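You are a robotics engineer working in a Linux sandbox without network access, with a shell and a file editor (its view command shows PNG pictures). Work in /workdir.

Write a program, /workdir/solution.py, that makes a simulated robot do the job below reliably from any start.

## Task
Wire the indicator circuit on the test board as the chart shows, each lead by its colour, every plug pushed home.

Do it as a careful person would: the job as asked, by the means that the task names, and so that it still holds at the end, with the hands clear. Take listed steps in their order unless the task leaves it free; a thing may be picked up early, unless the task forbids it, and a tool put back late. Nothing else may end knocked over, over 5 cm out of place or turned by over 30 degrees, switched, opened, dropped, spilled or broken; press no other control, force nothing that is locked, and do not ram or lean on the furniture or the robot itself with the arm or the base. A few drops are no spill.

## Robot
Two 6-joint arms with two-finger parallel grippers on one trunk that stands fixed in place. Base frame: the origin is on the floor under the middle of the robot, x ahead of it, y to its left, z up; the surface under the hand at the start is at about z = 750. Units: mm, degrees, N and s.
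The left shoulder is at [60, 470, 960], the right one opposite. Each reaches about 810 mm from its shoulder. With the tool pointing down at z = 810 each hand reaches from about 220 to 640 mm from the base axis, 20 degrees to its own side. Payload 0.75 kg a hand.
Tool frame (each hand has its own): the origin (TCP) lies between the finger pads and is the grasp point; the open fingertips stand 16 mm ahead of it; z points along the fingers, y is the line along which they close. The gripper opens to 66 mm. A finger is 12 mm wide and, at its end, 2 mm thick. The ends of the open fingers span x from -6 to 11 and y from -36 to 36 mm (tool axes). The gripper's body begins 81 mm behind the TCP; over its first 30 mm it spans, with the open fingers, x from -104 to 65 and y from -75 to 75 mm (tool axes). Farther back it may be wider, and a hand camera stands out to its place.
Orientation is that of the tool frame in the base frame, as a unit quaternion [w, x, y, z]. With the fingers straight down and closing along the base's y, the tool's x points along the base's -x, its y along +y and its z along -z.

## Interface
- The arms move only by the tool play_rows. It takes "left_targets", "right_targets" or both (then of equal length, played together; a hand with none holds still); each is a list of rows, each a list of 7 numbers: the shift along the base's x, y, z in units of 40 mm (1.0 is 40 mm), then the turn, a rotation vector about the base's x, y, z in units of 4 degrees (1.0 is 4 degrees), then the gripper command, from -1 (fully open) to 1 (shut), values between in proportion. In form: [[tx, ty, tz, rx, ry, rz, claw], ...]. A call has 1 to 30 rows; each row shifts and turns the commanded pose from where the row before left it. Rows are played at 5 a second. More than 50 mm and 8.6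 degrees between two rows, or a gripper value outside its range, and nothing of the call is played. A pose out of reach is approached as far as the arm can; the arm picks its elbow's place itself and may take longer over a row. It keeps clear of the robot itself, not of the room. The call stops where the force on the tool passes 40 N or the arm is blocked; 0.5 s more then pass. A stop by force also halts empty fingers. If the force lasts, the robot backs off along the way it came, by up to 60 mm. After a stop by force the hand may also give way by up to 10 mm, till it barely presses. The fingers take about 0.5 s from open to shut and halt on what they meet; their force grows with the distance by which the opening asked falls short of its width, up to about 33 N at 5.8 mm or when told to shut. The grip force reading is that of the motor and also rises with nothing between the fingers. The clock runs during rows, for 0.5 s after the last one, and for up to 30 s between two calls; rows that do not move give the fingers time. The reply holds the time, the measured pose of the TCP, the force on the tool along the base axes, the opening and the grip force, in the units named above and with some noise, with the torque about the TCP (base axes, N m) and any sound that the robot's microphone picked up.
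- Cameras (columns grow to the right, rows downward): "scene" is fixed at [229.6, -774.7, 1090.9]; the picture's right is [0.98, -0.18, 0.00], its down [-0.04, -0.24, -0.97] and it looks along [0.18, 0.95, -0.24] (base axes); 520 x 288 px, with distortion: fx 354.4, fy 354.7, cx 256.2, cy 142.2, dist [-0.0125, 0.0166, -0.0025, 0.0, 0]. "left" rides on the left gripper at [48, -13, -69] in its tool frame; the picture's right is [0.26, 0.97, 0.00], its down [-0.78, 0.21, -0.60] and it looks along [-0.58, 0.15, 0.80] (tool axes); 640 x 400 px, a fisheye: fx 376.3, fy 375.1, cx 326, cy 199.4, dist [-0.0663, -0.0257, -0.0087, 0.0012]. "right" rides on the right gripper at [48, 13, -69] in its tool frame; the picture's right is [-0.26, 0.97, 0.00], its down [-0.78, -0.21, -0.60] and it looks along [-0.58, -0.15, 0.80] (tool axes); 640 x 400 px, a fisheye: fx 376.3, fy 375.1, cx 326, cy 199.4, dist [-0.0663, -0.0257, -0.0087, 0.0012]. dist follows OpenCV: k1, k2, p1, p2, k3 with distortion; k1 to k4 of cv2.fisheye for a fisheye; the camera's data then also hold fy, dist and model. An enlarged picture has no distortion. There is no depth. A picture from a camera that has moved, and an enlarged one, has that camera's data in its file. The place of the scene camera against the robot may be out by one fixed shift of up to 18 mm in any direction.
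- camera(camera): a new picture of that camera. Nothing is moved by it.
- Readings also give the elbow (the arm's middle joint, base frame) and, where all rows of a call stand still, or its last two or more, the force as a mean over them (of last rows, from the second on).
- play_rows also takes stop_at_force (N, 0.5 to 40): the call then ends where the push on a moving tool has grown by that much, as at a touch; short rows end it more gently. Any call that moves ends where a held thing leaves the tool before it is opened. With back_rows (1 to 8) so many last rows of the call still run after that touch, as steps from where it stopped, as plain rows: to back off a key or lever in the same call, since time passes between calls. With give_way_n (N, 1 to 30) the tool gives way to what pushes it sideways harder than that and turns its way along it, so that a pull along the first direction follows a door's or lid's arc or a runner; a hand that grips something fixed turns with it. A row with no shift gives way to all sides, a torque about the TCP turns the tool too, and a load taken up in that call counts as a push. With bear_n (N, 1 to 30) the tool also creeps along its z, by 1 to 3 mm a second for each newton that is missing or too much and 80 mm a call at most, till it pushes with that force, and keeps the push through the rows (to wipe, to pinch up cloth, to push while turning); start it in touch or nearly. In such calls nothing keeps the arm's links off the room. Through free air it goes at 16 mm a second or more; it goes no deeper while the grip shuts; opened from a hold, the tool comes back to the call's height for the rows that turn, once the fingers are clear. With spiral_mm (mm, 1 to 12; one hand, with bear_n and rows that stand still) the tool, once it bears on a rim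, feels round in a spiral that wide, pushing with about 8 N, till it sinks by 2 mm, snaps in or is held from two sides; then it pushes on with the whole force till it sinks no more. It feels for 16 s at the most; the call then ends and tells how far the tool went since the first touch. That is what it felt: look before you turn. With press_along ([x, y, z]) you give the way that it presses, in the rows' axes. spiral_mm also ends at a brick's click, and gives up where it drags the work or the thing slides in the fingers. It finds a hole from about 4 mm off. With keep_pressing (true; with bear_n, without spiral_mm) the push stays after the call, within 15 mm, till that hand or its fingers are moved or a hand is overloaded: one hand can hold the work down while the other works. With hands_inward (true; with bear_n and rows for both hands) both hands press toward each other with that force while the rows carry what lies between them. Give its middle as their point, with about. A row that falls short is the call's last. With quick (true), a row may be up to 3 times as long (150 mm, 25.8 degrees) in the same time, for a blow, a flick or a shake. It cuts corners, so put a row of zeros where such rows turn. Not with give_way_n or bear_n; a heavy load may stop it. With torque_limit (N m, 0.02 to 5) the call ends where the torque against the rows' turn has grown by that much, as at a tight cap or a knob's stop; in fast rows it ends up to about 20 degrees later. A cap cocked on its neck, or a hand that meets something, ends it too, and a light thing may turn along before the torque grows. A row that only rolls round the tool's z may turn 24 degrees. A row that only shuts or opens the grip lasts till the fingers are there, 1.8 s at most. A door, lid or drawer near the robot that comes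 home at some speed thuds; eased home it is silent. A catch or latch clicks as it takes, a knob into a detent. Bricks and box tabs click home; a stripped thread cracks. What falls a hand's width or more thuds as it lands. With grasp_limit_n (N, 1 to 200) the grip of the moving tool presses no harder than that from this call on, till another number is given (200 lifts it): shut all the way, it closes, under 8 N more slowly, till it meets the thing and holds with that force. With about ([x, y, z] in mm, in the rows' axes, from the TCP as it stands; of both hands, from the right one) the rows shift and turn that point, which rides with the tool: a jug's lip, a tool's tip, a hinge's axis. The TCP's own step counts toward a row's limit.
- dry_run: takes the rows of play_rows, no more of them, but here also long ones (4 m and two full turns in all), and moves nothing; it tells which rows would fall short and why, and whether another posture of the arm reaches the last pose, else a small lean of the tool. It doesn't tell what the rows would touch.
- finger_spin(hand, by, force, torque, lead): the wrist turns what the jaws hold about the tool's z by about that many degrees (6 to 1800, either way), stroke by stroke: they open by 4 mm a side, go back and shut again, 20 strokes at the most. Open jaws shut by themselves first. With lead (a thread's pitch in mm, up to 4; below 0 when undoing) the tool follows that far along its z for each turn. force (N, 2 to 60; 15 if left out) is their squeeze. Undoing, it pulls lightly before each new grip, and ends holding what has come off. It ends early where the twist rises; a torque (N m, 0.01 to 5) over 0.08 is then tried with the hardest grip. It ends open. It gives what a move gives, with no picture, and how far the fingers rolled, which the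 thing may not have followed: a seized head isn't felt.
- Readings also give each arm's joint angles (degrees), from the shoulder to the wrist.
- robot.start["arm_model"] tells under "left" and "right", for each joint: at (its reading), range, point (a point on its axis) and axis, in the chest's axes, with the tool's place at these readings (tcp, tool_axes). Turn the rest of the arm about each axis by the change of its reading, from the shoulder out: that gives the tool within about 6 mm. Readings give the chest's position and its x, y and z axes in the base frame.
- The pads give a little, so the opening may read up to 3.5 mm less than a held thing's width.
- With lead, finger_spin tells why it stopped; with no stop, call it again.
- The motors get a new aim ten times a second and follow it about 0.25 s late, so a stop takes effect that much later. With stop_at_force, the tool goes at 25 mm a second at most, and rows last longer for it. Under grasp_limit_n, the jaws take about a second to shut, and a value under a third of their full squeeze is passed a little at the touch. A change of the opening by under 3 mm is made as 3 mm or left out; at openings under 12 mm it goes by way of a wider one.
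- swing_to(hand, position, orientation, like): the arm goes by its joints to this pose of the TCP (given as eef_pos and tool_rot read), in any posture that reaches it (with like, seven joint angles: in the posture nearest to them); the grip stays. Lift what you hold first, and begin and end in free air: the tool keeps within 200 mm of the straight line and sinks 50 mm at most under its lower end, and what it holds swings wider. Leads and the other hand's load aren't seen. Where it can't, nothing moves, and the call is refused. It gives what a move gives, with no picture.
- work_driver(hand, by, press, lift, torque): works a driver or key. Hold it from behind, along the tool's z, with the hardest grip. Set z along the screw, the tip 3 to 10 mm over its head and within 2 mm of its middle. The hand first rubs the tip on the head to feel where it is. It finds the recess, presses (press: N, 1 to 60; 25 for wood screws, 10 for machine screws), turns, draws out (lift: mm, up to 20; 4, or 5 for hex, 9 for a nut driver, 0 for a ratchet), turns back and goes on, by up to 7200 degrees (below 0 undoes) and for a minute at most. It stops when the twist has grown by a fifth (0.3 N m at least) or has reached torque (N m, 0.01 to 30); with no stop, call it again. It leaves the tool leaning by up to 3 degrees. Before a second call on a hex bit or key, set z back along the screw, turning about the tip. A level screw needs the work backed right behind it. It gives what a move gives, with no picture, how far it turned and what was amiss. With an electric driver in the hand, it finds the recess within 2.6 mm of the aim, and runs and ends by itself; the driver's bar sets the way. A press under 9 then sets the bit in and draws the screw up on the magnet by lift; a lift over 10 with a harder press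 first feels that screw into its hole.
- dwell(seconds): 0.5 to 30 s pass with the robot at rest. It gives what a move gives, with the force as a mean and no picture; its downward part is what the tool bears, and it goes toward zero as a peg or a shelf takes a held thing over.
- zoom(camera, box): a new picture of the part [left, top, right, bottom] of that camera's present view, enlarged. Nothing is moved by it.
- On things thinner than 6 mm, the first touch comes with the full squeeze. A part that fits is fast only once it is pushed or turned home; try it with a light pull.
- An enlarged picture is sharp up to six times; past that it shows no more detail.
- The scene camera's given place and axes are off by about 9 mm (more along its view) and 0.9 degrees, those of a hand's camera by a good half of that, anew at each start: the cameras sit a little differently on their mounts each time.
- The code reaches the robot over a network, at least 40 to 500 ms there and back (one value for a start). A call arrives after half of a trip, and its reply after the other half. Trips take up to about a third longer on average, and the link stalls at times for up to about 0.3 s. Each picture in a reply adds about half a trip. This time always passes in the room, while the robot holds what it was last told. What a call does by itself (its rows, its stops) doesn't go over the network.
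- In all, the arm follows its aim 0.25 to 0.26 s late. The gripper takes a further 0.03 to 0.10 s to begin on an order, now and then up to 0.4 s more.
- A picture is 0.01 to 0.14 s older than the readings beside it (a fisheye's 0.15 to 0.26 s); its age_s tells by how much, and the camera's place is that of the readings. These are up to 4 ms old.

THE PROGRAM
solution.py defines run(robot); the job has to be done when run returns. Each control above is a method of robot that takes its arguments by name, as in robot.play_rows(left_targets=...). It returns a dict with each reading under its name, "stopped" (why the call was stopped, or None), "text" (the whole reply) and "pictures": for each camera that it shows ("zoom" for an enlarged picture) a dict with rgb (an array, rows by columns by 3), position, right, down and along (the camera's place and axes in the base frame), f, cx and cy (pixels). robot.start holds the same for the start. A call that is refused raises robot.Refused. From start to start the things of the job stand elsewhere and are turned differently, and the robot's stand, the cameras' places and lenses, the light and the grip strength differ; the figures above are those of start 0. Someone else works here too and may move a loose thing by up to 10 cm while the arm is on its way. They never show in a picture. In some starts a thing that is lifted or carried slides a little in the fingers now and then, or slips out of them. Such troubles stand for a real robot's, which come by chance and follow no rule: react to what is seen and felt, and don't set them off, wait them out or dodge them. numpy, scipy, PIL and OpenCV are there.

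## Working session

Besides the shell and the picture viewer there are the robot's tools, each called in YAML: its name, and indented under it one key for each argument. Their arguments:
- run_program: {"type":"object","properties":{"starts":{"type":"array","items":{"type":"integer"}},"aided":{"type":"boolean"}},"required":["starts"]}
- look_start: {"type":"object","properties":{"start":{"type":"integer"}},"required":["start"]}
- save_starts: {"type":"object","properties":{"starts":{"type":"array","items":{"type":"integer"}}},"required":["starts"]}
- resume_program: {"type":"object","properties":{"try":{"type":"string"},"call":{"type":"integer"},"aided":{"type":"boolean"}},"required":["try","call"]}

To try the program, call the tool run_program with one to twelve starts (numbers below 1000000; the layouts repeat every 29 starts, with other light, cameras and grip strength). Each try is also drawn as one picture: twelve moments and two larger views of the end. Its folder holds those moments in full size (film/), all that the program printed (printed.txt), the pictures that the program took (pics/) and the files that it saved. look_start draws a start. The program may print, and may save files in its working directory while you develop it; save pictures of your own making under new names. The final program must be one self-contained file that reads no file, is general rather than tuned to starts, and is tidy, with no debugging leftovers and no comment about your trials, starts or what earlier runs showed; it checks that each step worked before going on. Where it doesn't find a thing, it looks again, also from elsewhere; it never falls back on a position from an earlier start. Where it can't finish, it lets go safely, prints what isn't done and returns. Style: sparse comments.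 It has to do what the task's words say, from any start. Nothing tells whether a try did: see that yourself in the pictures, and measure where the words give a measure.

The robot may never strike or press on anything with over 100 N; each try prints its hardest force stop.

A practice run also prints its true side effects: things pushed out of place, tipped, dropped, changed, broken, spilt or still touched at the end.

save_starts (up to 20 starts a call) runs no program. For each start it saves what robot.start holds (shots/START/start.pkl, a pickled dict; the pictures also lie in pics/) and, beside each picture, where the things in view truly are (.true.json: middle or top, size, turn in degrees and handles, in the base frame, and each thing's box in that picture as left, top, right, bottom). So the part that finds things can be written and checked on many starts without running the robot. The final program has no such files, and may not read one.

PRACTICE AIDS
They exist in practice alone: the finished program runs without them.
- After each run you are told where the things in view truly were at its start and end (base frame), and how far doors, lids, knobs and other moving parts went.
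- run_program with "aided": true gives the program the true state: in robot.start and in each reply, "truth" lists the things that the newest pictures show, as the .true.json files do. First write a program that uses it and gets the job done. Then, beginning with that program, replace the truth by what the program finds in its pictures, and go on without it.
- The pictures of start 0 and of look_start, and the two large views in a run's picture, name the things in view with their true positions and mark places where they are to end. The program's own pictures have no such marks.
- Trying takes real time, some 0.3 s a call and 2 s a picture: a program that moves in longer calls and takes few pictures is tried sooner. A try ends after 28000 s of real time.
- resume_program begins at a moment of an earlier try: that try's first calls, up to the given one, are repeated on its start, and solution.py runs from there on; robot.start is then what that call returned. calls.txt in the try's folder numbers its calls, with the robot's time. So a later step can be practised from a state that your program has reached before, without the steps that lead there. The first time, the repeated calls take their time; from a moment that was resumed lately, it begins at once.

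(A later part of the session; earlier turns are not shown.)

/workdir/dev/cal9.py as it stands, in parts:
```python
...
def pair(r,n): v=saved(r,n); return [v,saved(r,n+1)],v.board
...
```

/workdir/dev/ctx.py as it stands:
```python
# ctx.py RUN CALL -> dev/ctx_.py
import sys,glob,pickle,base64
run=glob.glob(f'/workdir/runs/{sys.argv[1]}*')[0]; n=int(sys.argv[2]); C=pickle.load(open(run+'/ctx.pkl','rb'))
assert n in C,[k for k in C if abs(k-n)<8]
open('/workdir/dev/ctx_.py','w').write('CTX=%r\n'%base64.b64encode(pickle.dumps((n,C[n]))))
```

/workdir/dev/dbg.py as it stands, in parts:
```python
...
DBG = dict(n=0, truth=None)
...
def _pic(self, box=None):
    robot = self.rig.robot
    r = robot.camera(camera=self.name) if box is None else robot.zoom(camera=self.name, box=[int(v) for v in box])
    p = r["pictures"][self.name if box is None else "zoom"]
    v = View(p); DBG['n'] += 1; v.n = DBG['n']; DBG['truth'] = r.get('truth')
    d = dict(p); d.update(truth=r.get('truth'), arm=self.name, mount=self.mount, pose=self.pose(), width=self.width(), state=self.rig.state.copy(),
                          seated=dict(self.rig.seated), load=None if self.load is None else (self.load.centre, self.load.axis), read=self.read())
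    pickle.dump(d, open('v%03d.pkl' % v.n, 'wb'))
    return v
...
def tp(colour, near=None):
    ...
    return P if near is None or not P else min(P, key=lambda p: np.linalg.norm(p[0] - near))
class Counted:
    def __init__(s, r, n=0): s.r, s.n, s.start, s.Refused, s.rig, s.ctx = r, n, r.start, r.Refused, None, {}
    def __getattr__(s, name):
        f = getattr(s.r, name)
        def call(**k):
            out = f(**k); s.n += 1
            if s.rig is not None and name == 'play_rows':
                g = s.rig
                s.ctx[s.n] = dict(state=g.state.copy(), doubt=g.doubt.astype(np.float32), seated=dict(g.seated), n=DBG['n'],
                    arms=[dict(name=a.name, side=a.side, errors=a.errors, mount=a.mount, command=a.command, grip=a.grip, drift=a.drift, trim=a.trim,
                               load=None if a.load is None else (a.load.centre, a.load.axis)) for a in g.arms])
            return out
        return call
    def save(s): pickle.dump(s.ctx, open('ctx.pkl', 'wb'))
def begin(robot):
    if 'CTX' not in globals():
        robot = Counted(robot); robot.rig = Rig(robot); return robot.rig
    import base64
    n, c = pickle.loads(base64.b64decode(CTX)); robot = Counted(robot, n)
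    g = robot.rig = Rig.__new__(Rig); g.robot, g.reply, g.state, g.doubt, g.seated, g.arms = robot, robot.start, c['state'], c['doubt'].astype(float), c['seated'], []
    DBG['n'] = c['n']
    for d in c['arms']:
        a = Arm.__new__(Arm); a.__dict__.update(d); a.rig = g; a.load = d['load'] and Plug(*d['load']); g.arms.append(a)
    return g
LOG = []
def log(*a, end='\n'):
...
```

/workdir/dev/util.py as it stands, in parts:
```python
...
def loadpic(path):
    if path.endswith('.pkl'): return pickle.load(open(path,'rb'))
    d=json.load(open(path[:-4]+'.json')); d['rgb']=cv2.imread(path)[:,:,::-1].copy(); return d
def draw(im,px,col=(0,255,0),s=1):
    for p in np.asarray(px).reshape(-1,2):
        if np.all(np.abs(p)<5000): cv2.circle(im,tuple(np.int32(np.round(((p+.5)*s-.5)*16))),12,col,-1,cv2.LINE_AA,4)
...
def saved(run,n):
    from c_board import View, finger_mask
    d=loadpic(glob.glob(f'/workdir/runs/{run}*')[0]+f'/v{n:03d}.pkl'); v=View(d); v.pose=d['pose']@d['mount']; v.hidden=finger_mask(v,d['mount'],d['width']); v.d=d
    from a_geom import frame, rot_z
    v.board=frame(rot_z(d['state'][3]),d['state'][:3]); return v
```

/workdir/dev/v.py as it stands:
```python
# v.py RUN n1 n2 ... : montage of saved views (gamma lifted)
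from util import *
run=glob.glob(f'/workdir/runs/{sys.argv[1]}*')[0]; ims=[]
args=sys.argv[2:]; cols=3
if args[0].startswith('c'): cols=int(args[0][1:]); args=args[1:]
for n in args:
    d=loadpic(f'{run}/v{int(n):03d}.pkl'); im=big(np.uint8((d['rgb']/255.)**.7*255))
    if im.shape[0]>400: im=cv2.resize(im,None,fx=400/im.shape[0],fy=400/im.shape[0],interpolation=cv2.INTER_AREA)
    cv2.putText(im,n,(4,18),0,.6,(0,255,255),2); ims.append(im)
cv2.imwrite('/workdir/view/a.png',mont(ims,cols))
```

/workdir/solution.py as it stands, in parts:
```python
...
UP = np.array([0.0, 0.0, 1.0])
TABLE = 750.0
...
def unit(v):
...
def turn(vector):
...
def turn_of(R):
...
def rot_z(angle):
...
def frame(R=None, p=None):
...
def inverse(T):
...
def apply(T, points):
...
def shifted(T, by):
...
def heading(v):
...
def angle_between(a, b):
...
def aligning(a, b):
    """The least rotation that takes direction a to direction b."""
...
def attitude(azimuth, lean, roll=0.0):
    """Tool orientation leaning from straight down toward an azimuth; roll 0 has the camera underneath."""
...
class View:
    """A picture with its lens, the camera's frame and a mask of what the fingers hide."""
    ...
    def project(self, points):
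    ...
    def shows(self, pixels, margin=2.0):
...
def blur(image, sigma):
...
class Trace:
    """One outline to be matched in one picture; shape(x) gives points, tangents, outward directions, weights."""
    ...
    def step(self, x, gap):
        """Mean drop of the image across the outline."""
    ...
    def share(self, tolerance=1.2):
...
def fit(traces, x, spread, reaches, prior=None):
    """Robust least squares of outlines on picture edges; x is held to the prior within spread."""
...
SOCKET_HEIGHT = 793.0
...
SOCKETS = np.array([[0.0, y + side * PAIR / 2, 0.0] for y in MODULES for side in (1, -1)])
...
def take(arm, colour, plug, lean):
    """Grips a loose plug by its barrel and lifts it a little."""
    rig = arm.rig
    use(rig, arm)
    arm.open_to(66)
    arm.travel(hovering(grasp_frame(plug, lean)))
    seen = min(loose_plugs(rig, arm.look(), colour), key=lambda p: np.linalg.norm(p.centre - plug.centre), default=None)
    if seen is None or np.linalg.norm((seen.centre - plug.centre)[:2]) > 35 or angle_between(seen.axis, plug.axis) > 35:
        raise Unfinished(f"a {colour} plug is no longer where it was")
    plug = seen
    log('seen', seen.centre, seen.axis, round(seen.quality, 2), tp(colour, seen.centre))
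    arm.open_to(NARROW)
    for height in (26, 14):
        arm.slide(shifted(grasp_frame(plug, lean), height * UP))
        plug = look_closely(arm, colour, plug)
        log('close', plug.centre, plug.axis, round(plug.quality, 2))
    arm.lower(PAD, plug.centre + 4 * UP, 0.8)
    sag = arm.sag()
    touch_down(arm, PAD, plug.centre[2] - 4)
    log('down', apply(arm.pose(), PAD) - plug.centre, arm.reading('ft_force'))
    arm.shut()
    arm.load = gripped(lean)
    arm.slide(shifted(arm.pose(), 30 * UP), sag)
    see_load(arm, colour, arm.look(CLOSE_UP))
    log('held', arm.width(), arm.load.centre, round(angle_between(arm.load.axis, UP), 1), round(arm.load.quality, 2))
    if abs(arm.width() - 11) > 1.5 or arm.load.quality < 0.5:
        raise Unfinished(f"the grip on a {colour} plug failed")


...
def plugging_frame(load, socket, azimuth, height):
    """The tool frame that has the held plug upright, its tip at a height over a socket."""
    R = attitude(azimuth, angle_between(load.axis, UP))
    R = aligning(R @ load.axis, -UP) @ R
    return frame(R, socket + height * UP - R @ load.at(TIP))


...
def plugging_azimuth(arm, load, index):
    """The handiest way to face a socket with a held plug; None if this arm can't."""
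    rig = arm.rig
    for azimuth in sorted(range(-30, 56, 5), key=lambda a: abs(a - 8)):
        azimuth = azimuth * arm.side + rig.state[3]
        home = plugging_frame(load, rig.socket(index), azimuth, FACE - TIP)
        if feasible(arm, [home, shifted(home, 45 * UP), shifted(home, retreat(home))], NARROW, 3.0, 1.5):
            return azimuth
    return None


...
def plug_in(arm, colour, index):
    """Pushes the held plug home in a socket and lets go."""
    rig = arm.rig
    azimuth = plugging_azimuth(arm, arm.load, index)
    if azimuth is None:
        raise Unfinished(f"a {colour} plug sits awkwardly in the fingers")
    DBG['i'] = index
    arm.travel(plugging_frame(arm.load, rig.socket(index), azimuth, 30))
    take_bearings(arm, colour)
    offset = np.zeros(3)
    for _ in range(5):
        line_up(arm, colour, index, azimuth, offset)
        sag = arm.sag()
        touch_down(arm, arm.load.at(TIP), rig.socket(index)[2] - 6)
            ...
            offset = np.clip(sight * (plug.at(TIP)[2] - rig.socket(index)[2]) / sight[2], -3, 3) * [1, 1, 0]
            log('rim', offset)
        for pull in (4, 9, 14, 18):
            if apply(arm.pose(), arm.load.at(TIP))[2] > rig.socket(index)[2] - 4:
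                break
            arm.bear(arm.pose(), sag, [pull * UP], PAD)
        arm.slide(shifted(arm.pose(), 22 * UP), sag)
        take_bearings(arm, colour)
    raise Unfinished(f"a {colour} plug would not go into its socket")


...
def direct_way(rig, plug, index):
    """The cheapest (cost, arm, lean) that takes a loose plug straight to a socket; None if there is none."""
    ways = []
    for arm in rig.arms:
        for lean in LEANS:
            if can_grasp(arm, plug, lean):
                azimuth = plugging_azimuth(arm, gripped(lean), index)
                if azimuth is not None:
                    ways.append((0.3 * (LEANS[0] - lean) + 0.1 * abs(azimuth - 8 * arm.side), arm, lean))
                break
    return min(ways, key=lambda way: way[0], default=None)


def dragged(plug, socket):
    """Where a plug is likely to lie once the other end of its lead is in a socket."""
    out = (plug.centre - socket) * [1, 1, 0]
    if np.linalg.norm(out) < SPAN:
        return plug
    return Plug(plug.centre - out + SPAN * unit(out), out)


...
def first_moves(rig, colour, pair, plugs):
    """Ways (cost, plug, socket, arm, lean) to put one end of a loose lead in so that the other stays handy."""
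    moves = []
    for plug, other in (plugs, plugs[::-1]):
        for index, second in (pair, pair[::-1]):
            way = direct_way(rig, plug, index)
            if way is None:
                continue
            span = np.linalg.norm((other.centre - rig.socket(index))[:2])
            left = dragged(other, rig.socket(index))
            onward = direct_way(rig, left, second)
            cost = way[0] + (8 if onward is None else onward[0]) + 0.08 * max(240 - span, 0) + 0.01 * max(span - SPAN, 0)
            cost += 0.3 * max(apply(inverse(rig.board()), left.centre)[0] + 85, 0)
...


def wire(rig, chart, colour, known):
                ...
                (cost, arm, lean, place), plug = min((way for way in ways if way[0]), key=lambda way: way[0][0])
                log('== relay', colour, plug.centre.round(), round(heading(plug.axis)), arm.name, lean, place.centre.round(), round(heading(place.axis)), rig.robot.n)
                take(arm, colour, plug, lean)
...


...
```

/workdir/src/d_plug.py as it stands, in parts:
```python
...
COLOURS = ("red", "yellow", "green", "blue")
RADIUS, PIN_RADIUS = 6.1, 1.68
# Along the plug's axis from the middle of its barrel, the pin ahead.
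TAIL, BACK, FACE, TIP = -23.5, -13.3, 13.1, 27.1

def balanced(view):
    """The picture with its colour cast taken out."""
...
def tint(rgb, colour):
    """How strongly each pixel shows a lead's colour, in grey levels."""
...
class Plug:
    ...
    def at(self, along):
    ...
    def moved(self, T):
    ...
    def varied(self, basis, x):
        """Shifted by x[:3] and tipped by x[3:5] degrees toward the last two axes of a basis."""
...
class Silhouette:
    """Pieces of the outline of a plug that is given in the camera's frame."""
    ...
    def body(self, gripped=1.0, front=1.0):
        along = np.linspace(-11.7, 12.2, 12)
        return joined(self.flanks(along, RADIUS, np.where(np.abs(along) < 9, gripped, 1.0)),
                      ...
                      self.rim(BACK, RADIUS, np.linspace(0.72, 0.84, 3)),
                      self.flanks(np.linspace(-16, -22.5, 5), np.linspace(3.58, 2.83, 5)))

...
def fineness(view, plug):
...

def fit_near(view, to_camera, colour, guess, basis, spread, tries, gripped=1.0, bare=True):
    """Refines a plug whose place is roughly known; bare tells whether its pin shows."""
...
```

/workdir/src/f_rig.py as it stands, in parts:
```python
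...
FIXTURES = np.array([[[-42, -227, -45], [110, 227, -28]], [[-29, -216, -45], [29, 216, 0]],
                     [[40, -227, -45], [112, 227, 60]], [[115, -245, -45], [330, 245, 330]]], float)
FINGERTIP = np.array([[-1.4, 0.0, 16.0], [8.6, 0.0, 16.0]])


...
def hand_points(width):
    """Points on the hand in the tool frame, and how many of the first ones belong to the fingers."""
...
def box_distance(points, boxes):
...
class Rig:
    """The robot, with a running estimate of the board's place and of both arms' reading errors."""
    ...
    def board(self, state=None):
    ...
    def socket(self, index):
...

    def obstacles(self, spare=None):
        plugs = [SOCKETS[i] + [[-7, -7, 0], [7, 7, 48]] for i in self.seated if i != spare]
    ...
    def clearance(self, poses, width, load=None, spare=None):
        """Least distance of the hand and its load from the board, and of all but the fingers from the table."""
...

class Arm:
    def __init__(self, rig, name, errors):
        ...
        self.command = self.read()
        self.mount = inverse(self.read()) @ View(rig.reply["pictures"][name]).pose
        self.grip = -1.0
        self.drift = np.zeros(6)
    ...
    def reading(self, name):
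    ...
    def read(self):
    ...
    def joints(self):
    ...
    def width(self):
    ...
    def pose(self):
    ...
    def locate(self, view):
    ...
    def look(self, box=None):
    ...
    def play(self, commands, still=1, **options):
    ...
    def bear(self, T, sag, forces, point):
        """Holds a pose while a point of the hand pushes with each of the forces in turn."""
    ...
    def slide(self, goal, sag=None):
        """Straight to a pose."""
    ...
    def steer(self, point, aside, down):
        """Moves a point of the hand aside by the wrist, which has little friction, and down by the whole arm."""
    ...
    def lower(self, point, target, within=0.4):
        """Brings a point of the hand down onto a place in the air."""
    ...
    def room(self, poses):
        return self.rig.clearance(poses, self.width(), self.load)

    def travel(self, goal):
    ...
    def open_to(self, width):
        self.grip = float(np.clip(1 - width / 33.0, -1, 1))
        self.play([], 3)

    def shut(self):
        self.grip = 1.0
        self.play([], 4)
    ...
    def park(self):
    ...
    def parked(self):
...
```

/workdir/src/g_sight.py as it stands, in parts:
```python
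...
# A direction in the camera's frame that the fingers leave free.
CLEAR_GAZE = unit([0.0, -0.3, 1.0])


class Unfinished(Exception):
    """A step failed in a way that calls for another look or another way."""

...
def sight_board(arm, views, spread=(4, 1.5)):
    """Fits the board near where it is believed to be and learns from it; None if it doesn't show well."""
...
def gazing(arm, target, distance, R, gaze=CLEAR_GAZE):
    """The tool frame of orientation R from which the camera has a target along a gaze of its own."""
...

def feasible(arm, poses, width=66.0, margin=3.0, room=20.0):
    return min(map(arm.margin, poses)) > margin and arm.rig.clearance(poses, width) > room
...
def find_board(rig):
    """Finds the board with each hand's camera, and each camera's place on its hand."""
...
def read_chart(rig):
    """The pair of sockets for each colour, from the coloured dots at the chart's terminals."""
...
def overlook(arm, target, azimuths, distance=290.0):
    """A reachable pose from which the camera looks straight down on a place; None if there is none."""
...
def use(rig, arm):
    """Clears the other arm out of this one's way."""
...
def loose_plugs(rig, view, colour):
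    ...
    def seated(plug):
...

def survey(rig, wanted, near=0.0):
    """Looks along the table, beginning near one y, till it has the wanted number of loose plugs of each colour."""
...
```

View /workdir/view/a.png

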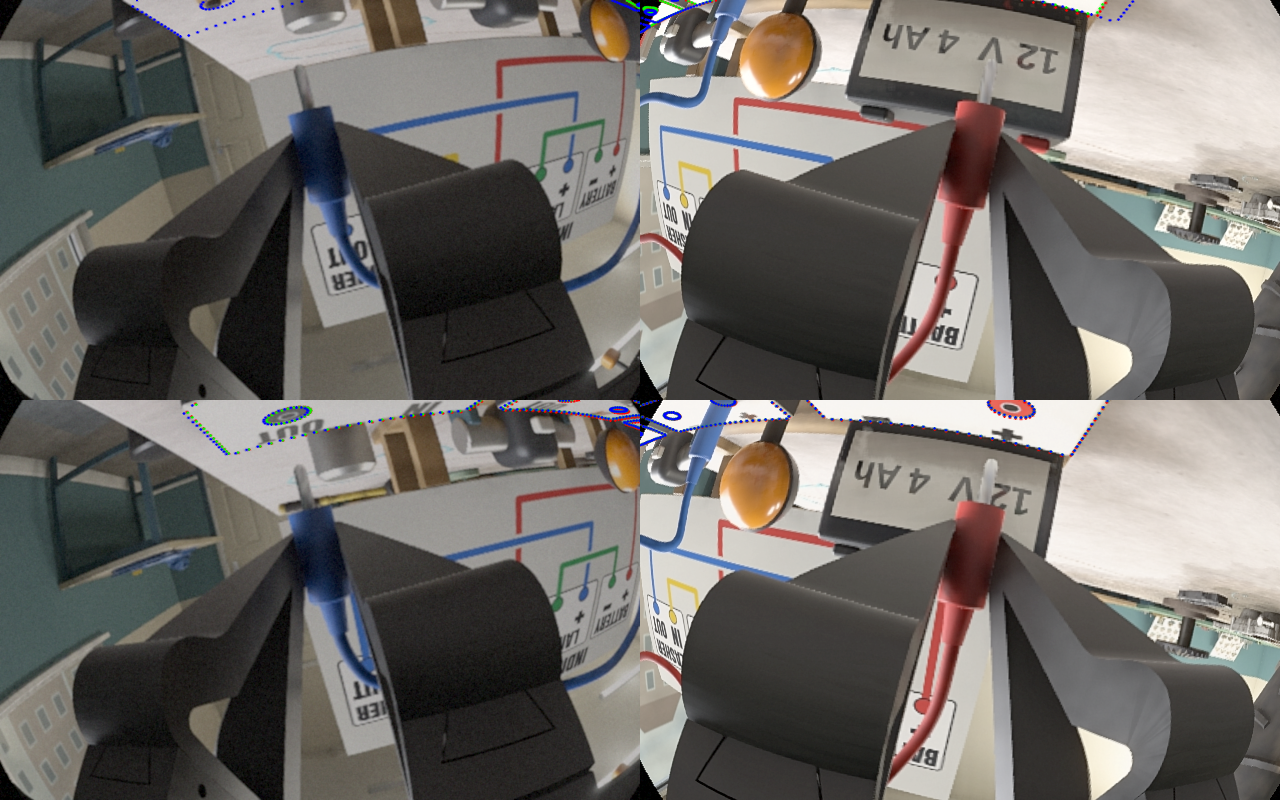

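```bash
cd /workdir && cp -r src src_v1 && python3 - <<'E'
import re
def sub(f,a,b,c=1):
    t=open(f).read(); assert a in t,(f,a); open(f,'w').write(t.replace(a,b,c))
f='src/d_plug.py'
sub(f,"RADIUS, PIN_RADIUS = 6.1, 1.68","RADIUS, PIN_RADIUS = 6.04, 1.66")
sub(f,"TAIL, BACK, FACE, TIP = -23.5, -13.3, 13.1, 27.1","TAIL, BACK, FACE, TIP = -23.3, -13.15, 13.0, 26.85")
sub(f,"np.linspace(-11.7, 12.2, 12)","np.linspace(-11.6, 12.1, 12)")
sub(f,"np.linspace(-16, -22.5, 5), np.linspace(3.58, 2.83, 5)","np.linspace(-15.8, -22.3, 5), np.linspace(3.54, 2.8, 5)")
t=open(f).read()
t=t[:t.index('def fit_near')]+'''def fit_near(view, to_camera, colour, guess, up, spread, tries, gripped=1.0, bare=True):
    """Refines a plug whose place is roughly known; bare tells whether its pin shows."""
    basis, spread = guess.basis(up), np.array(spread, float)

    def outline(x):
        return Silhouette(guess.varied(basis, x).moved(to_camera))

    rgb = balanced(view)
    scale = fineness(view, guess.moved(to_camera))
    purity = blur(tint(rgb, colour) / (rgb.max(2) + 15), 0.5 * scale)
    body = Trace(view, purity, lambda x: outline(x).body(gripped, 1.0 if bare else 0.3), 0.08, scale=scale)
    pin = Trace(view, np.log(rgb + 20), lambda x: outline(x).pin(), 0.2, scale=scale)
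    x = max(tries, key=lambda x: body.step(x, 2.5) - 0.02 * np.sum(np.square(x / spread)))
    x, _ = fit([body], x, spread, [4, 3, 2], np.zeros(5))
    x, _ = fit([body, pin] if bare else [body], x, spread, [2, 1.5, 1.2], np.zeros(5))
    plug = guess.varied(basis, x)
    plug.quality = body.share(1.0)
    return plug


def variations(along, aside, tipped=(0,)):
    return [np.array([a, b, 0, 0, c]) for a in along for b in aside for c in tipped]


def fit_held(view, mount, colour, guess, bare=True):
    """The plug between the fingers, in the tool frame; with its pin hidden only a slide along its axis shows well."""
    normal = unit(np.cross([0.0, 1.0, 0.0], guess.axis))
    if bare:
        spread, tries = [8, 0.8, 2.5, 2, 12], variations(np.arange(-15, 15.1, 0.75), (-0.7, 0, 0.7), range(-24, 25, 12))
    else:
        spread, tries = [4, 0.8, 0.3, 2, 1], variations(np.arange(-8, 4.1, 0.75), (-0.7, 0, 0.7))
    return fit_near(view, inverse(mount), colour, guess, normal, spread, tries, 0.3, bare)


def fit_standing(view, colour, socket):
    """The plug that stands in a socket."""
    toward = unit((view.pose[:3, 3] - socket) * [1, 1, 0])
    return fit_near(view, inverse(view.pose), colour, Plug(socket + FACE * UP, -UP), toward, [8, 2, 0.5, 3, 1],
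                    variations(np.arange(-13, 2.1), np.arange(-2, 2.1)), bare=False)
'''
open(f,'w').write(t)

f='src/f_rig.py'
t=open(f).read()
a=t.index('    def obstacles'); b=t.index('class Arm:')
t=t[:a]+'''    def clearance(self, poses, width, load=None, boxes=()):
        """Least distance of the hand and its load from the board, and of all but the fingers from the table."""
        points, fingers = hand_points(width)
        if load is not None:
            points = np.concatenate([load.at(np.linspace(TAIL, TIP, 6)), points])
            fingers += 6
        placed = np.array([apply(T, points) for T in poses])
        boxes = np.array([*FIXTURES, *boxes, *(SOCKETS[i] + STANDING_PLUG for i in self.seated)])
        room = box_distance(apply(inverse(self.board()), placed.reshape(-1, 3)), boxes)
        return min(room.min(), placed[:, fingers:, 2].min() - TABLE)


'''+t[b:]
t=t.replace('''FINGERTIP = np.array([[-1.4, 0.0, 16.0], [8.6, 0.0, 16.0]])
''','''STANDING_PLUG = np.array([[-7, -7, 0], [7, 7, 48]], float)
# Where the plugged leads arch over the sockets.
ARCHES = np.array([[-30, -210, 0], [40, 210, 110]], float)
''')
t=t.replace("return self.rig.clearance(poses, self.width(), self.load)","return self.rig.clearance(poses, self.width(), self.load, [ARCHES] if self.rig.seated else [])")
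open(f,'w').write(t)

f='src/g_sight.py'
t=open(f).read()
t=t[:t.index('def survey')]+'''def merged(plugs):
    """The surest of each cluster of finds."""
    kept = []
    for plug in sorted(plugs, key=lambda plug: -plug.quality):
        if all(np.linalg.norm((plug.centre - other.centre)[:2]) > 30 for other in kept):
            kept.append(plug)
    return kept


def survey(rig, wanted, hints=()):
    """Looks down on the hinted places, then along the table, till it has so many loose plugs of each colour."""
    def row(x, first, azimuths):
        return [(apply(rig.board(), [x, y, TABLE - SOCKET_HEIGHT]), azimuths) for y in np.arange(first, 401, 100)]

    found = {colour: [] for colour in wanted}
    hinted = [(np.array([min(x, rig.state[0] - 120), y, TABLE]), (90, 60, 120, 30, 0)) for x, y, _ in hints]
    for stops in (hinted + row(-150, -300, (90, 60, 120)), row(-70, -350, (60, 30, 0)), row(-230, -350, (120, 90, 150))):
        for target, azimuths in stops:
            for arm in sorted(rig.arms, key=lambda arm: (arm.parked(), arm.side * target[1])):
                T = overlook(arm, target, np.multiply(azimuths, arm.side))
                if T is not None and arm.side * target[1] < 200:
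                    break
            else:
                continue
            use(rig, arm)
            arm.open_to(WIDE)
            arm.travel(T)
            view = arm.look()
            sight_board(arm, [view])
            found = {colour: merged(plugs + loose_plugs(rig, view, colour)) for colour, plugs in found.items()}
            if all(sum(plug.quality > 0.8 for plug in found[colour]) >= count for colour, count in wanted.items()):
                break
        if all(len(found[colour]) >= count for colour, count in wanted.items()):
            break
    return {colour: found[colour][:count] for colour, count in wanted.items()}


def take_bearings(arm, box):
    """Looks at the board and reckons the hand from that look; gives a part of the view enlarged, or None if lost."""
    rig = arm.rig
    views = [arm.look(), arm.look(box)]
    sighting = sight_board(arm, views)
    SEEN[0] = sighting  #D
    if sighting is not None:
        arm.trim = inverse(arm.placed(arm.joints())) @ rig.board() @ inverse(arm.mount @ sighting.frame)
    return arm.locate(views[1]), sighting is not None


def box_round(arm, point, size):
    """The part of the hand camera's view that is so many mm wide round a place."""
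    x = apply(inverse(arm.pose() @ arm.mount), point)
    half = float(np.clip(0.5 * size * arm.lens.focal[0] / np.linalg.norm(x), 60, 150))
    middle = np.clip(arm.lens.project(x), half, arm.lens.size - half)
    return [*(middle - half), *(middle + half)]


def standing_gap(view, colour, socket):
    """How far the plug in a socket is from home; None if no plug of that colour shows there."""
    plug = fit_standing(view, colour, socket)
    log('stands', DBG['n'], colour, (plug.at(FACE) - socket).round(1), round(plug.quality, 2), tp(colour, socket))  #D
    return plug.at(FACE)[2] - socket[2] if plug.quality > 0.5 else None


def inspect_socket(rig, index, colour):
    """The gap of the plug in a socket, from as many sides as it takes to see it home; None if it is empty."""
    target, gaps = rig.socket(index) + 12 * UP, []
    for turned, lean in ((10, 40), (-15, 46), (35, 34)):
        for arm in sorted(rig.arms, key=lambda arm: arm.side * target[1]):
            T = gazing(arm, target, 190, attitude(rig.state[3] + turned * arm.side, lean))
            if feasible(arm, [T]):
                use(rig, arm)
                arm.open_to(WIDE)
                arm.travel(T)
                view, sighted = take_bearings(arm, box_round(arm, target, 110))
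                gap = standing_gap(view, colour, rig.socket(index))
                if gap is not None and sighted and gap < HOME:
                    return gap
                gaps += [] if gap is None else [gap]
                break
    return float(np.median(gaps)) if gaps else None
'''
t=t.replace("gives a part of the view enlarged, or None if lost.","gives an enlarged view and whether the board showed.")
t=t.replace('"""Looks at the board and reckons the hand from that look; gives an enlarged view and whether the board showed."""','"""Reckons the hand from a look at the board; gives an enlarged view and whether the board showed."""')
t=t.replace('''CLEAR_GAZE = unit([0.0, -0.3, 1.0])
''','''CLEAR_GAZE = unit([0.0, -0.3, 1.0])
WIDE, NARROW = 66.0, 23.0
# A plug whose barrel is this near to its socket is home; short of the last tight stretch it stands 4 mm proud.
HOME = 1.6
''').replace("width=66.0, margin","width=WIDE, margin")
open(f,'w').write(t)

f='src/f_rig.py'
sub(f,'''        self.mount = inverse(self.read()) @ View(rig.reply["pictures"][name]).pose
''','''        self.lens = View(rig.reply["pictures"][name])
        self.mount = inverse(self.read()) @ self.lens.pose
''')
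sub(f,'''        self.grip = float(np.clip(1 - width / 33.0, -1, 1))
        self.play([], 3)
''','''        grip = float(np.clip(1 - width / 33.0, -1, 1))
        if grip != self.grip:
            self.grip, self.load = grip, None
            self.play([], 3)
''')
E
cat > src/h_hand.py <<'E'
from g_sight import *

# ---------------------------------------------------------------- taking a plug

# The middle of a gripped barrel in the tool frame.
PAD = np.array([2.3, 0.0, 10.9])
CLOSE_UP = [200, 0, 460, 260]


def pitch_of(plug):
    """The slope of a plug that rests on something, pin up positive; 0 for one that lies flat."""
    pitch = 90 - angle_between(plug.axis, UP)
    return pitch if abs(pitch) > 14 else 0.0


def grasp_frame(plug, lean):
    """The tool frame that takes a barrel from above, leaning toward the pin."""
    R = attitude(heading(plug.axis), lean + pitch_of(plug), 180)
    return frame(R, plug.centre - R @ PAD)


def gripped(lean):
    return Plug(PAD, [np.cos(np.radians(lean)), 0.0, np.sin(np.radians(lean))])


def hovering(T):
    return shifted(T, 25 * UP - 45 * T[:3, 2])


def can_grasp(arm, plug, lean, margin=2.0):
    T = grasp_frame(plug, lean)
    return (feasible(arm, [shifted(T, 3 * UP), shifted(T, 15 * UP), shifted(T, 35 * UP)], NARROW, margin, 1.0)
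            and feasible(arm, [hovering(T)], NARROW, 1.0, 8.0))


def find_again(arm, colour, plug):
    seen = min(loose_plugs(arm.rig, arm.look(), colour), key=lambda p: np.linalg.norm(p.centre - plug.centre), default=None)
    if seen is None or np.linalg.norm((seen.centre - plug.centre)[:2]) > 45 or angle_between(seen.axis, plug.axis) > 45:
        raise Unfinished(f"a {colour} plug is no longer where it was")
    log('seen', DBG['n'], seen.centre, seen.axis, round(seen.quality, 2), tp(colour, seen.centre))  #D
    return seen


def look_closely(arm, colour, plug):
    view = arm.look(CLOSE_UP)
    tries = variations(np.arange(-7, 7.1), np.arange(-6, 6.1))
    for first in (True, False):
        seen = fit_near(view, inverse(view.pose), colour, plug, UP, [8, 8, 4, 12, 8], tries)
        log('close', DBG['n'], seen.centre, seen.axis, round(seen.quality, 2))  #D
        if seen.quality > 0.65:
            return seen
        if first:
            plug = find_again(arm, colour, plug)
    return plug


def touch_down(arm, point, floor):
    """Lowers the hand until it rests on something or a point of it is down at a floor."""
    heights = []
    while len(heights) < 16:
        heights.append(apply(arm.pose(), point)[2])
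        if heights[-1] < floor or (len(heights) > 3 and heights[-4] - heights[-1] < 1.3):
            break
        arm.steer(point, np.zeros(2), 2.0)
    log('touch', np.round(np.array(heights) - floor, 1), arm.reading('ft_force'))  #D


def holding(arm):
    return arm.grip > 0.9 and 9.0 < arm.width() < 12.8


def see_load(arm, colour, view=None):
    """Measures how the plug sits in the fingers."""
    for _ in range(2):
        load = fit_held(view or arm.look(CLOSE_UP), arm.mount, colour, arm.load)
        if holding(arm) and load.quality > 0.45:
            arm.load = load
            return
        log('load?', DBG['n'], arm.width(), load.centre, load.axis, round(load.quality, 2))  #D
        view, arm.load = None, load if load.quality > 0.3 else arm.load
    raise Unfinished(f"a {colour} plug is not properly in the fingers")


def take(arm, colour, plug, lean):
    """Grips a loose plug by its barrel and lifts it a little."""
    use(arm.rig, arm)
    arm.open_to(WIDE)
    arm.travel(hovering(grasp_frame(plug, lean)))
    plug = find_again(arm, colour, plug)
    arm.open_to(NARROW)
    heights = [28, 15]
    for _ in range(6):
        if not can_grasp(arm, plug, lean, 0.0):
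            raise Unfinished(f"a {colour} plug has turned out of reach")
        height = heights.pop(0) if heights else 15
        before = plug
        arm.slide(shifted(grasp_frame(plug, lean), height * UP))
        plug = look_closely(arm, colour, plug)
        if heights or np.linalg.norm((plug.centre - before.centre)[:2]) > 5 or angle_between(plug.axis, before.axis) > 9:
            continue
        arm.lower(PAD, plug.centre + 5 * UP, 1.0)
        plug = look_closely(arm, colour, plug)
        if np.linalg.norm((plug.centre - apply(arm.pose(), PAD))[:2]) < 3.5:
            break
    sag = arm.sag()
    touch_down(arm, PAD, plug.centre[2] - 3)
    log('down', apply(arm.pose(), PAD) - plug.centre)  #D
    arm.shut()
    arm.load = gripped(lean)
    arm.slide(shifted(arm.pose(), 35 * UP), sag)
    see_load(arm, colour)
    log('held', DBG['n'], arm.width(), arm.load.centre, round(angle_between(arm.load.axis, UP), 1), round(arm.load.quality, 2))  #D


def lay_down(arm, place, lean):
    """Lays the held plug flat on the table."""
    R = attitude(heading(place.axis), lean, 180)
    T = frame(R, place.centre - R @ arm.load.centre)
    T = shifted(T, max(place.centre[2] - RADIUS - apply(T, arm.load.at(np.array([TAIL, TIP])))[:, 2].min(), 0) * UP)
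    arm.travel(shifted(T, 30 * UP))
    arm.slide(shifted(T, 8 * UP))
    sag = arm.sag()
    touch_down(arm, arm.load.centre, place.centre[2] - 2)
    arm.open_to(NARROW)
    arm.slide(shifted(arm.pose(), 50 * UP), sag)


# ---------------------------------------------------------------- plugging in

def plugging_frame(load, socket, azimuth, height):
    """The tool frame that has the held plug upright, its tip at a height over a socket."""
    R = attitude(azimuth, angle_between(load.axis, UP))
    R = aligning(R @ load.axis, -UP) @ R
    return frame(R, socket + height * UP - R @ load.at(TIP))


def backed(T, distance, rise=0.0):
    return shifted(T, rise * UP - distance * unit(T[:3, 2] * [1, 1, 0]))


def plugging_azimuth(arm, load, index):
    """The handiest way to face a socket with a held plug; None if this arm can't."""
    rig = arm.rig
    for azimuth in sorted(range(-30, 56, 5), key=lambda a: abs(a - 8)):
        azimuth = azimuth * arm.side + rig.state[3]
        home = plugging_frame(load, rig.socket(index), azimuth, FACE - TIP)
        if feasible(arm, [home, shifted(home, 35 * UP), backed(home, 70, 28)], NARROW, 3.0, 1.0):
            return azimuth
    return None


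def check_load(arm, colour):
    """Looks at the board and the held plug together and gives the plug's place."""
    view, sighted = take_bearings(arm, CLOSE_UP)
    see_load(arm, colour, view)
    report(arm, colour, arm.load)  #D
    if abs((arm.load.centre - PAD) @ arm.load.axis) > 9 or not 36 < angle_between(arm.load.axis, UP) < 66:
        raise Unfinished(f"a {colour} plug has slid in the fingers")
    return arm.load.moved(arm.pose())


def check_entered(arm, colour):
    """The place of the held plug once its pin is out of sight."""
    load = fit_held(take_bearings(arm, CLOSE_UP)[0], arm.mount, colour, arm.load, bare=False)
    report(arm, colour, load)  #D
    if not holding(arm):
        raise Unfinished(f"a {colour} plug has slipped from the fingers")
    return load.moved(arm.pose())


def line_up(arm, colour, index, azimuth, offset):
    """Brings the pin's tip just over a socket, the plug upright."""
    rig = arm.rig
    for height in (13, 8, 8):
        arm.slide(plugging_frame(arm.load, rig.socket(index) + offset, azimuth, height))
        plug = check_load(arm, colour)
        miss = plug.at(TIP) - rig.socket(index) - offset
        if height < 10 and np.linalg.norm(miss[:2]) < 4 and angle_between(plug.axis, -UP) < 3:
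            break
    for _ in range(3):
        arm.lower(arm.load.at(TIP), rig.socket(index) + offset + 3 * UP)
        if np.linalg.norm((check_load(arm, colour).at(TIP) - rig.socket(index) - offset)[:2]) < 0.7:
            break


def press_home(arm, colour, index, sag):
    """Pushes down, circling ever wider while the pin binds, till the barrel rests on the socket; gives its gap."""
    rig = arm.rig
    R = upright = plugging_frame(arm.load, np.zeros(3), heading(arm.pose()[:3, 2]), 0)[:3, :3]
    circle = [rot_z(angle)[:, 0] for angle in range(0, 361, 36)]
    aside, stalls, before = np.zeros(3), 0, None
    for _ in range(12):
        plug = check_entered(arm, colour)
        gap = plug.at(FACE)[2] - rig.socket(index)[2]
        stalls = stalls + 1 if before is not None and before - gap < 0.7 else 0
        if stalls and (gap < HOME or gap > 11) or stalls > 5:
            break
        before = gap
        if gap > 11:
            forces = [-8 * UP] * 3
        else:
            aside = np.clip(0.7 * aside + 3.0 * (rig.socket(index) - plug.centre) * [1, 1, 0], -7, 7)
            push = aside - (14 if gap > 7 else 19) * UP
            forces = [push] * 2 + [push + (3 + 1.5 * stalls) * way for way in circle] + [push]
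        off = turn_of(upright @ arm.pose()[:3, :3].T)  #D
        R = turn(np.clip(turn_of(R @ upright.T) + 0.6 * turn_of(upright @ arm.pose()[:3, :3].T), -3, 3)) @ upright
        arm.bear(frame(R, plug.centre - R @ arm.load.centre), sag, forces, arm.load.at(FACE + min(gap, 7)))
        log('   F', np.round(forces[0], 1), stalls, 'off', off.round(1), sound(rig))  #D
    arm.bear(arm.pose(), sag, [-4 * UP, np.zeros(3)], PAD)
    return plug


def draw_out(arm, index, sag):
    """Pulls the held plug straight up out of a socket."""
    for pull in (4, 9, 14, 18, 22, 26):
        if apply(arm.pose(), arm.load.at(TIP))[2] > arm.rig.socket(index)[2] - 6:
            break
        arm.bear(arm.pose(), sag, [pull * UP] * 2, PAD)
    height = apply(arm.pose(), arm.load.at(TIP))[2] - arm.rig.socket(index)[2]
    arm.slide(shifted(arm.pose(), max(14 - height, 0) * UP), sag)


def plug_in(arm, colour, index):
    """Brings the held plug in from the front, under any leads that arch there, pushes it home and lets go."""
    rig = arm.rig
    azimuth = plugging_azimuth(arm, arm.load, index)
    if azimuth is None:
        raise Unfinished(f"a {colour} plug sits awkwardly in the fingers")
    DBG['i'] = index  #D
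    arm.travel(backed(plugging_frame(arm.load, rig.socket(index), azimuth, 16), 65))
    check_load(arm, colour)
    offset = np.zeros(3)
    for _ in range(5):
        line_up(arm, colour, index, azimuth, offset)
        sag = arm.sag()
        touch_down(arm, arm.load.at(TIP), rig.socket(index)[2] - 5)
        plug = press_home(arm, colour, index, sag)
        gap = plug.at(FACE)[2] - rig.socket(index)[2]
        if gap < HOME:
            rig.seated[index] = colour
            arm.open_to(NARROW + 3)
            arm.slide(backed(arm.pose(), 75, 25))
            return
        if gap > 11:
            # The tip rests on the module's top, so its line of sight tells how far off it truly is.
            sight = plug.at(TIP) - (arm.pose() @ arm.mount)[:3, 3]
            offset = np.clip(sight * (plug.at(TIP)[2] - rig.socket(index)[2]) / sight[2], -2, 2) * [1, 1, 0]
        log('!! again', round(gap, 1), offset)  #D
        draw_out(arm, index, sag)
        check_load(arm, colour)
    raise Unfinished(f"a {colour} plug would not go into its socket")


def unplug(rig, index, gap):
    """Takes a standing plug out of its socket; gives the arm that holds it."""
    colour, load = rig.seated.pop(index), gripped(38)
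    DBG['i'] = index  #D
    for arm in sorted(rig.arms, key=lambda arm: arm.side * rig.socket(index)[1]):
        azimuth = plugging_azimuth(arm, load, index)
        if azimuth is not None:
            break
    else:
        raise Unfinished(f"a {colour} plug can't be reached in its socket")
    use(rig, arm)
    arm.open_to(NARROW + 3)
    T = plugging_frame(load, rig.socket(index), azimuth, FACE - TIP + gap + 2)
    arm.travel(backed(T, 70, 20))
    for distance, rise in ((30, 8), (12, 5), (0, 3)):
        take_bearings(arm, CLOSE_UP)
        arm.slide(backed(T, distance, rise))
    arm.lower(PAD, apply(T, PAD), 1.0)
    sag = arm.sag()
    arm.shut()
    arm.load = Plug(rig.socket(index) + (FACE + gap) * UP, -UP).moved(inverse(arm.pose()))
    draw_out(arm, index, sag)
    check_load(arm, colour)
    arm.slide(backed(arm.pose(), 65, 5))
    return arm
E
cat > src/i_job.py <<'E'
from h_hand import *

# ---------------------------------------------------------------- planning

# Leans toward the pin at which a plug can go straight to a socket, and those that do for laying it elsewhere.
LEANS, OTHER_LEANS = (38, 35, 32), (20, 30, 10, 0, -10, -20)
# How far from its socket a lead reaches across the table.
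SPAN = 290.0


def direct_way(rig, plug, index, margin=2.0):
    """The cheapest (cost, arm, lean) that takes a loose plug straight to a socket; None if there is none."""
    ways = []
    for arm in rig.arms:
        lean = next((lean for lean in LEANS if can_grasp(arm, plug, lean, margin)), None)
        azimuth = None if lean is None else plugging_azimuth(arm, gripped(lean), index)
        if azimuth is not None:
            ways.append((0.6 * (LEANS[0] - lean) + 0.08 * abs(azimuth - 8 * arm.side), arm, lean))
    return min(ways, key=lambda way: way[0], default=None)


def dragged(plug, socket):
    """Where a plug is likely to lie once the other end of its lead is in a socket."""
    out = (plug.centre - socket) * [1, 1, 0]
    if np.linalg.norm(out) < SPAN:
        return plug
    return Plug(plug.centre - out + SPAN * unit(out), out)


def resting_places(rig, start, anchor, others):
    """Free places (cost, plug) on the table for a lead's end that is now at start, its other end at an anchor."""
    places = []
    for x in np.arange(-235, -109, 25):
        for y in np.arange(-275, 326, 25):
            spot = apply(rig.board(), [x, y, TABLE + RADIUS - SOCKET_HEIGHT])
            out = (spot - anchor) * [1, 1, 0]
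            crowd = min((np.linalg.norm(spot - other.centre) for other in others), default=100.0)
            stretch = np.linalg.norm(out) - (SPAN - 35 if anchor[2] > TABLE + 30 else 370)
            cost = 0.01 * np.linalg.norm(spot - start) + 0.03 * abs(stretch) + 0.2 * max(60 - crowd, 0)
            if -90 < stretch < (40 if anchor[2] > TABLE + 30 else 150):
                places.append((cost, Plug(spot, out)))
    return sorted(places, key=lambda place: place[0])


def best_place(rig, grasps, places, indices):
    """The cheapest (cost, arm, lean, place) from which the plug can then go straight to one of the sockets."""
    best = None
    for cost, place in places:
        if best is not None and cost > best[0]:
            break
        grasp = next((grasp for grasp in grasps if can_grasp(grasp[0], place, grasp[1])), None)
        if grasp is None:
            continue
        onward = [direct_way(rig, place, index, 7.0) for index in indices]
        cost += 2 * min((way[0] for way in onward if way), default=10 + 0.03 * abs(place.centre[1]))
        if best is None or cost < best[0]:
            best = (cost, *grasp, place)
    return best


def first_moves(rig, pair, plugs):
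    """Ways (cost, plug, socket, arm, lean) to put one end of a loose lead in so that the other stays handy."""
    moves = []
    for plug, other in (plugs, plugs[::-1]):
        for index, second in (pair, pair[::-1]):
            way = direct_way(rig, plug, index)
            if way is None:
                continue
            span = np.linalg.norm((other.centre - rig.socket(index))[:2])
            left = dragged(other, rig.socket(index))
            onward = direct_way(rig, left, second)
            cost = way[0] + (8 if onward is None else onward[0]) + 0.05 * max(230 - span, 0) + 0.01 * max(span - SPAN, 0)
            cost += 0.3 * max(apply(inverse(rig.board()), left.centre)[0] + 85, 0)
            moves.append((cost, plug, index, *way[1:]))
    return moves


class Wiring:
    """Works through the chart lead by lead, looking again after whatever goes amiss."""

    def __init__(self, rig, chart):
        self.rig, self.chart = rig, chart
        self.loose = survey(rig, {colour: 2 for colour in chart})
        self.stale = {colour for colour, plugs in self.loose.items() if len(plugs) < 2}
        self.setbacks = dict.fromkeys(chart, 0)
        self.missed = []

    def free(self, colour):
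        return [index for index in self.chart[colour] if index not in self.rig.seated]

    def next_colour(self):
        """A begun lead first, then the one nearest to the board; a lead that gives trouble waits."""
        def rank(colour):
            depth = np.mean([plug.centre[0] for plug in self.loose[colour]] or [0.0])
            return self.setbacks[colour] // 3, len(self.free(colour)), -depth

        return min((c for c in self.chart if self.free(c) and self.setbacks[c] < 9), key=rank, default=None)

    def places(self, colour, start):
        """Where the end of a lead that is now at start may be laid."""
        ends = [self.rig.socket(i) for i in self.chart[colour] if i in self.rig.seated]
        ends += sorted((plug.centre for plug in self.loose[colour]), key=lambda end: -np.linalg.norm(end - start))
        anchor = ends[0] if ends and np.linalg.norm(ends[0] - start) > 20 else apply(self.rig.board(), [-90, 0, -43])
        others = [plug for other, plugs in self.loose.items() if other != colour and self.free(other) for plug in plugs]
        return resting_places(self.rig, start, anchor, others)

    def caution(self, plug):
        return 6 * sum(np.linalg.norm(plug.centre - spot) < 25 for spot in self.missed)

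    def pick(self, arm, colour, plug, lean):
        self.missed.append(plug.centre)
        take(arm, colour, plug, lean)
        self.missed.pop()
        self.loose[colour].remove(plug)

    def put_down(self, arm, colour):
        """Lays the plug that an arm holds where it can be taken again."""
        lean = 90 - angle_between(arm.load.axis, UP)
        grasps = [(arm, float(np.clip(lean + extra, -20, LEANS[0]))) for extra in (0, -12, -24)]
        way = best_place(self.rig, grasps, self.places(colour, arm.pose()[:3, 3]), self.free(colour))
        if way is None:
            raise Unfinished(f"there is no place to lay a {colour} plug")
        log('== put down', colour, arm.name, way[3].centre.round(), round(heading(way[3].axis)), self.rig.robot.n)  #D
        lay_down(arm, way[3], way[2])
        self.loose[colour].append(way[3])

    def advance(self, colour):
        """One move with a lead: an end into its socket, or to a handier place, or out again to free the other."""
        rig, free = self.rig, self.free(colour)
        if colour in self.stale:
            self.loose[colour] = survey(rig, {colour: len(free)}, [plug.centre for plug in self.loose[colour]])[colour]
        self.stale.add(colour)
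        plugs = self.loose[colour]
        log('plugs', colour, [(p.centre.round().tolist(), round(heading(p.axis)), round(p.quality, 2)) for p in plugs])  #D
        if len(plugs) == 2:
            moves = first_moves(rig, free, plugs)
        else:
            ways = [(direct_way(rig, plug, free[0]), plug) for plug in plugs if len(free) == 1]
            moves = [(way[0], plug, free[0], *way[1:]) for way, plug in ways if way]
        moves = [move for move in moves if self.caution(move[1]) < 12]
        if moves:
            cost, plug, index, arm, lean = min(moves, key=lambda move: move[0] + self.caution(move[1]))
            log('==', colour, plug.centre.round(), round(heading(plug.axis)), index, arm.name, lean, round(cost, 1), rig.robot.n)  #D
            self.pick(arm, colour, plug, lean)
            self.loose[colour] = [dragged(other, rig.socket(index)) for other in plugs]
            plug_in(arm, colour, index)
            return
        ways = []
        for plug in plugs:
            grasps = [(arm, lean) for lean in OTHER_LEANS for arm in rig.arms if can_grasp(arm, plug, lean)]
            way = best_place(rig, grasps, self.places(colour, plug.centre), free)
            if way is not None and self.caution(plug) < 24:
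                ways.append((way[0] + self.caution(plug), plug, *way[1:]))
        if ways:
            cost, plug, arm, lean, place = min(ways, key=lambda way: way[0])
            log('== relay', colour, plug.centre.round(), round(heading(plug.axis)), arm.name, lean, place.centre.round(), round(heading(place.axis)), round(cost, 1), rig.robot.n)  #D
            self.setbacks[colour] += 0.5
            self.pick(arm, colour, plug, lean)
            lay_down(arm, place, lean)
            self.loose[colour].append(place)
        elif len(free) == 1:
            log('== unplug', colour, rig.robot.n)  #D
            self.setbacks[colour] += 1
            self.put_down(unplug(rig, sum(self.chart[colour]) - free[0], 0.0), colour)
        else:
            raise Unfinished(f"no {colour} plug can be reached")

    def inspect(self):
        """Checks every plugged socket; plugs that stand proud are put in anew. Tells whether all was well."""
        sound = True
        for index, colour in sorted(self.rig.seated.items()):
            gap = inspect_socket(self.rig, index, colour)
            if gap is not None and gap < HOME:
                continue
            log('!! inspect', index, colour, gap)  #D
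            sound = False
            self.stale.add(colour)
            if gap is None:
                del self.rig.seated[index]
            else:
                self.attempt(colour, lambda: plug_in(unplug(self.rig, index, gap), colour, index))
        return sound

    def attempt(self, colour, step):
        try:
            step()
        except (Unfinished, Stopped) as trouble:
            log('!!', colour, trouble, self.rig.robot.n)  #D
            self.setbacks[colour] += 1
            for arm in self.rig.arms:
                self.recover(arm, colour)

    def recover(self, arm, colour):
        """Gets a hand empty and clear of the work."""
        if arm.parked():
            return
        try:
            if holding(arm) and arm.load is not None:
                rise(arm)
                self.put_down(arm, colour)
        except (Unfinished, Stopped) as trouble:
            log('!! in recovery', trouble)  #D
            pass
        withdraw(arm)

    def work(self):
        for _ in range(4):
            while (colour := self.next_colour()) is not None:
                self.attempt(colour, lambda: self.advance(colour))
            if self.inspect():
                return


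def rise(arm):
    """Up and back from the board, by the shortest way."""
    T = arm.pose()
    near = apply(inverse(arm.rig.board()), T[:3, 3])[0] > -70
    arm.slide(shifted(T, 25 * UP))
    if near:
        arm.slide(shifted(T, 30 * UP - 60 * arm.rig.board()[:3, 0]))


def withdraw(arm):
    """Lets go and takes the hand to its resting place."""
    for _ in range(3):
        try:
            arm.open_to(NARROW + 3)
            if arm.pose()[2, 3] < SOCKET_HEIGHT + 70:
                rise(arm)
            arm.park()
            return
        except Stopped:
            continue


def run(robot):
    rig = Rig(robot)
    rig = begin(robot)  #D
    chart = None
    try:
        find_board(rig)
        chart = read_chart(rig)
        Wiring(rig, chart).work()
    except (Unfinished, Stopped, robot.Refused) as trouble:
        print(f"Stopped early: {trouble}.")
    except Exception:  #D
        import traceback; traceback.print_exc(); log(traceback.format_exc())  #D
    for arm in rig.arms:
        withdraw(arm)
    missing = [f"{colour} in socket {i + 1}" for colour, pair in (chart or {}).items() for i in pair if i not in rig.seated]
    if chart is None or missing:
        print("Not done:", ", ".join(missing) + " (counted from the left)" if chart else "no lead is wired")
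    finish(rig)  #D
E
cat > dev/build.py <<'E'
import sys,glob,re
# build.py final | build.py [extra files]
final=sys.argv[1:]==['final']
out=[]
for f in sorted(glob.glob('/workdir/src/?_*.py')):
    t=re.sub(r'^from [a-z]_\w+ import \*\n+','',open(f).read(),flags=re.M)
    if final: t=re.sub(r'^.*#D\n','',t,flags=re.M)
    out.append(t.strip('\n'))
if not final:
    for f in ['/workdir/dev/dbg.py']+sys.argv[1:]: out.append(open(f).read().strip('\n'))
open('/workdir/solution.py','w').write('\n\n\n'.join(out)+'\n')
compile(open('/workdir/solution.py').read(),'s','exec')
E
python3 - <<'E'
t=open('/workdir/dev/dbg.py').read()
t=t[:t.index('LOG = []')]+'''LOG = []; SEEN = [None]; CAL = []
def log(*a, end='\\n'):
    LOG.append(' '.join(map(str, a)) + end)
def sound(rig):
    return [l for l in rig.reply['text'].split('\\n') if 'sound' in l.lower() or 'click' in l.lower()] or ''
def report(arm, colour, load):
    s = SEEN[0]; p = load.moved(arm.pose()); o = arm.rig.socket(DBG['i']); t = tp(colour, p.centre)
    if t and s: CAL.append((colour, arm.name, DBG['i'], DBG['n'], p.centre - o, p.axis, t[0], t[1], load.centre, load.axis, load is arm.load))
    log(DBG['n'], f'c{arm.rig.robot.n}', 'tip', (p.at(TIP) - o).round(1), 'mid', (p.centre - o)[:2].round(1), 'load', load.centre.round(1), round(angle_between(load.axis, UP), 1), round(load.quality, 2),
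        s and f'{s.matched:.0f}/{s.expected:.0f}', t and (t[0].astype(int).tolist(), t[1]))
def finish(rig):
    rig.robot.save(); open('log.txt', 'w').write(''.join(LOG)); pickle.dump(CAL, open('cal.pkl', 'wb'))
    print('seated', len(rig.seated), 'troubles', sum(l[:2] == '!!' for l in LOG), 'relays', sum(l[:8] == '== relay' for l in LOG), 'calls', rig.robot.n)
'''
t=t.replace("arms=[dict(name=a.name,","arms=[dict(lens=LENS[a.name], name=a.name,").replace("robot = Counted(robot); robot.rig = Rig(robot); return robot.rig","""robot = Counted(robot); robot.rig = Rig(robot)
        for k in ('left', 'right'): LENS[k] = {a: b for a, b in robot.start['pictures'][k].items() if a != 'rgb'}
        return robot.rig""").replace("class Counted:","LENS = {}\nclass Counted:").replace("a.rig = g;","a.rig = g; LENS[a.name] = d['lens']; a.lens = View(dict(d['lens'], rgb=np.zeros((400, 640, 3), np.uint8)));")
t=t.replace("d = dict(p); d.update","d = dict(p); d['rgb'] = cv2.imencode('.webp', np.asarray(p['rgb']), [cv2.IMWRITE_WEBP_QUALITY, 101])[1] if False else cv2.imencode('.png', np.asarray(p['rgb']), [cv2.IMWRITE_PNG_COMPRESSION, 1])[1]; d.update").replace("cv2.imencode('.webp', np.asarray(p['rgb']), [cv2.IMWRITE_WEBP_QUALITY, 101])[1] if False else ","")
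open('/workdir/dev/dbg.py','w').write(t)
t=open('/workdir/dev/util.py').read()
t=t.replace("    if path.endswith('.pkl'): return pickle.load(open(path,'rb'))","""    if path.endswith('.pkl'):
        d=pickle.load(open(path,'rb'))
        if d['rgb'].ndim<3: d['rgb']=cv2.imdecode(d['rgb'],1)
        return d""").replace("glob.glob(f'/workdir/runs/{run}*')[0]","rundir(run)")
t+='''
def rundir(run):
    if '/' in run: a,b=run.split('/'); return f'/workdir/runs/{int(a):03d}_start{b}'
    return sorted(glob.glob(f'/workdir/runs/{int(run):03d}*'))[0]
'''
open('/workdir/dev/util.py','w').write(t)
t=open('/workdir/dev/v.py').read().replace("glob.glob(f'/workdir/runs/{sys.argv[1]}*')[0]","rundir(sys.argv[1])"); open('/workdir/dev/v.py','w').write(t)
t=open('/workdir/dev/ctx.py').read().replace("glob.glob(f'/workdir/runs/{sys.argv[1]}*')[0]","rundir(sys.argv[1])").replace("import sys,glob,pickle,base64","from util import *\nimport base64"); open('/workdir/dev/ctx.py','w').write(t)
E
python3 dev/build.py && python3 -m pyflakes solution.py 2>&1 | head
```

```text
python3.13: No module named pyflakes
```

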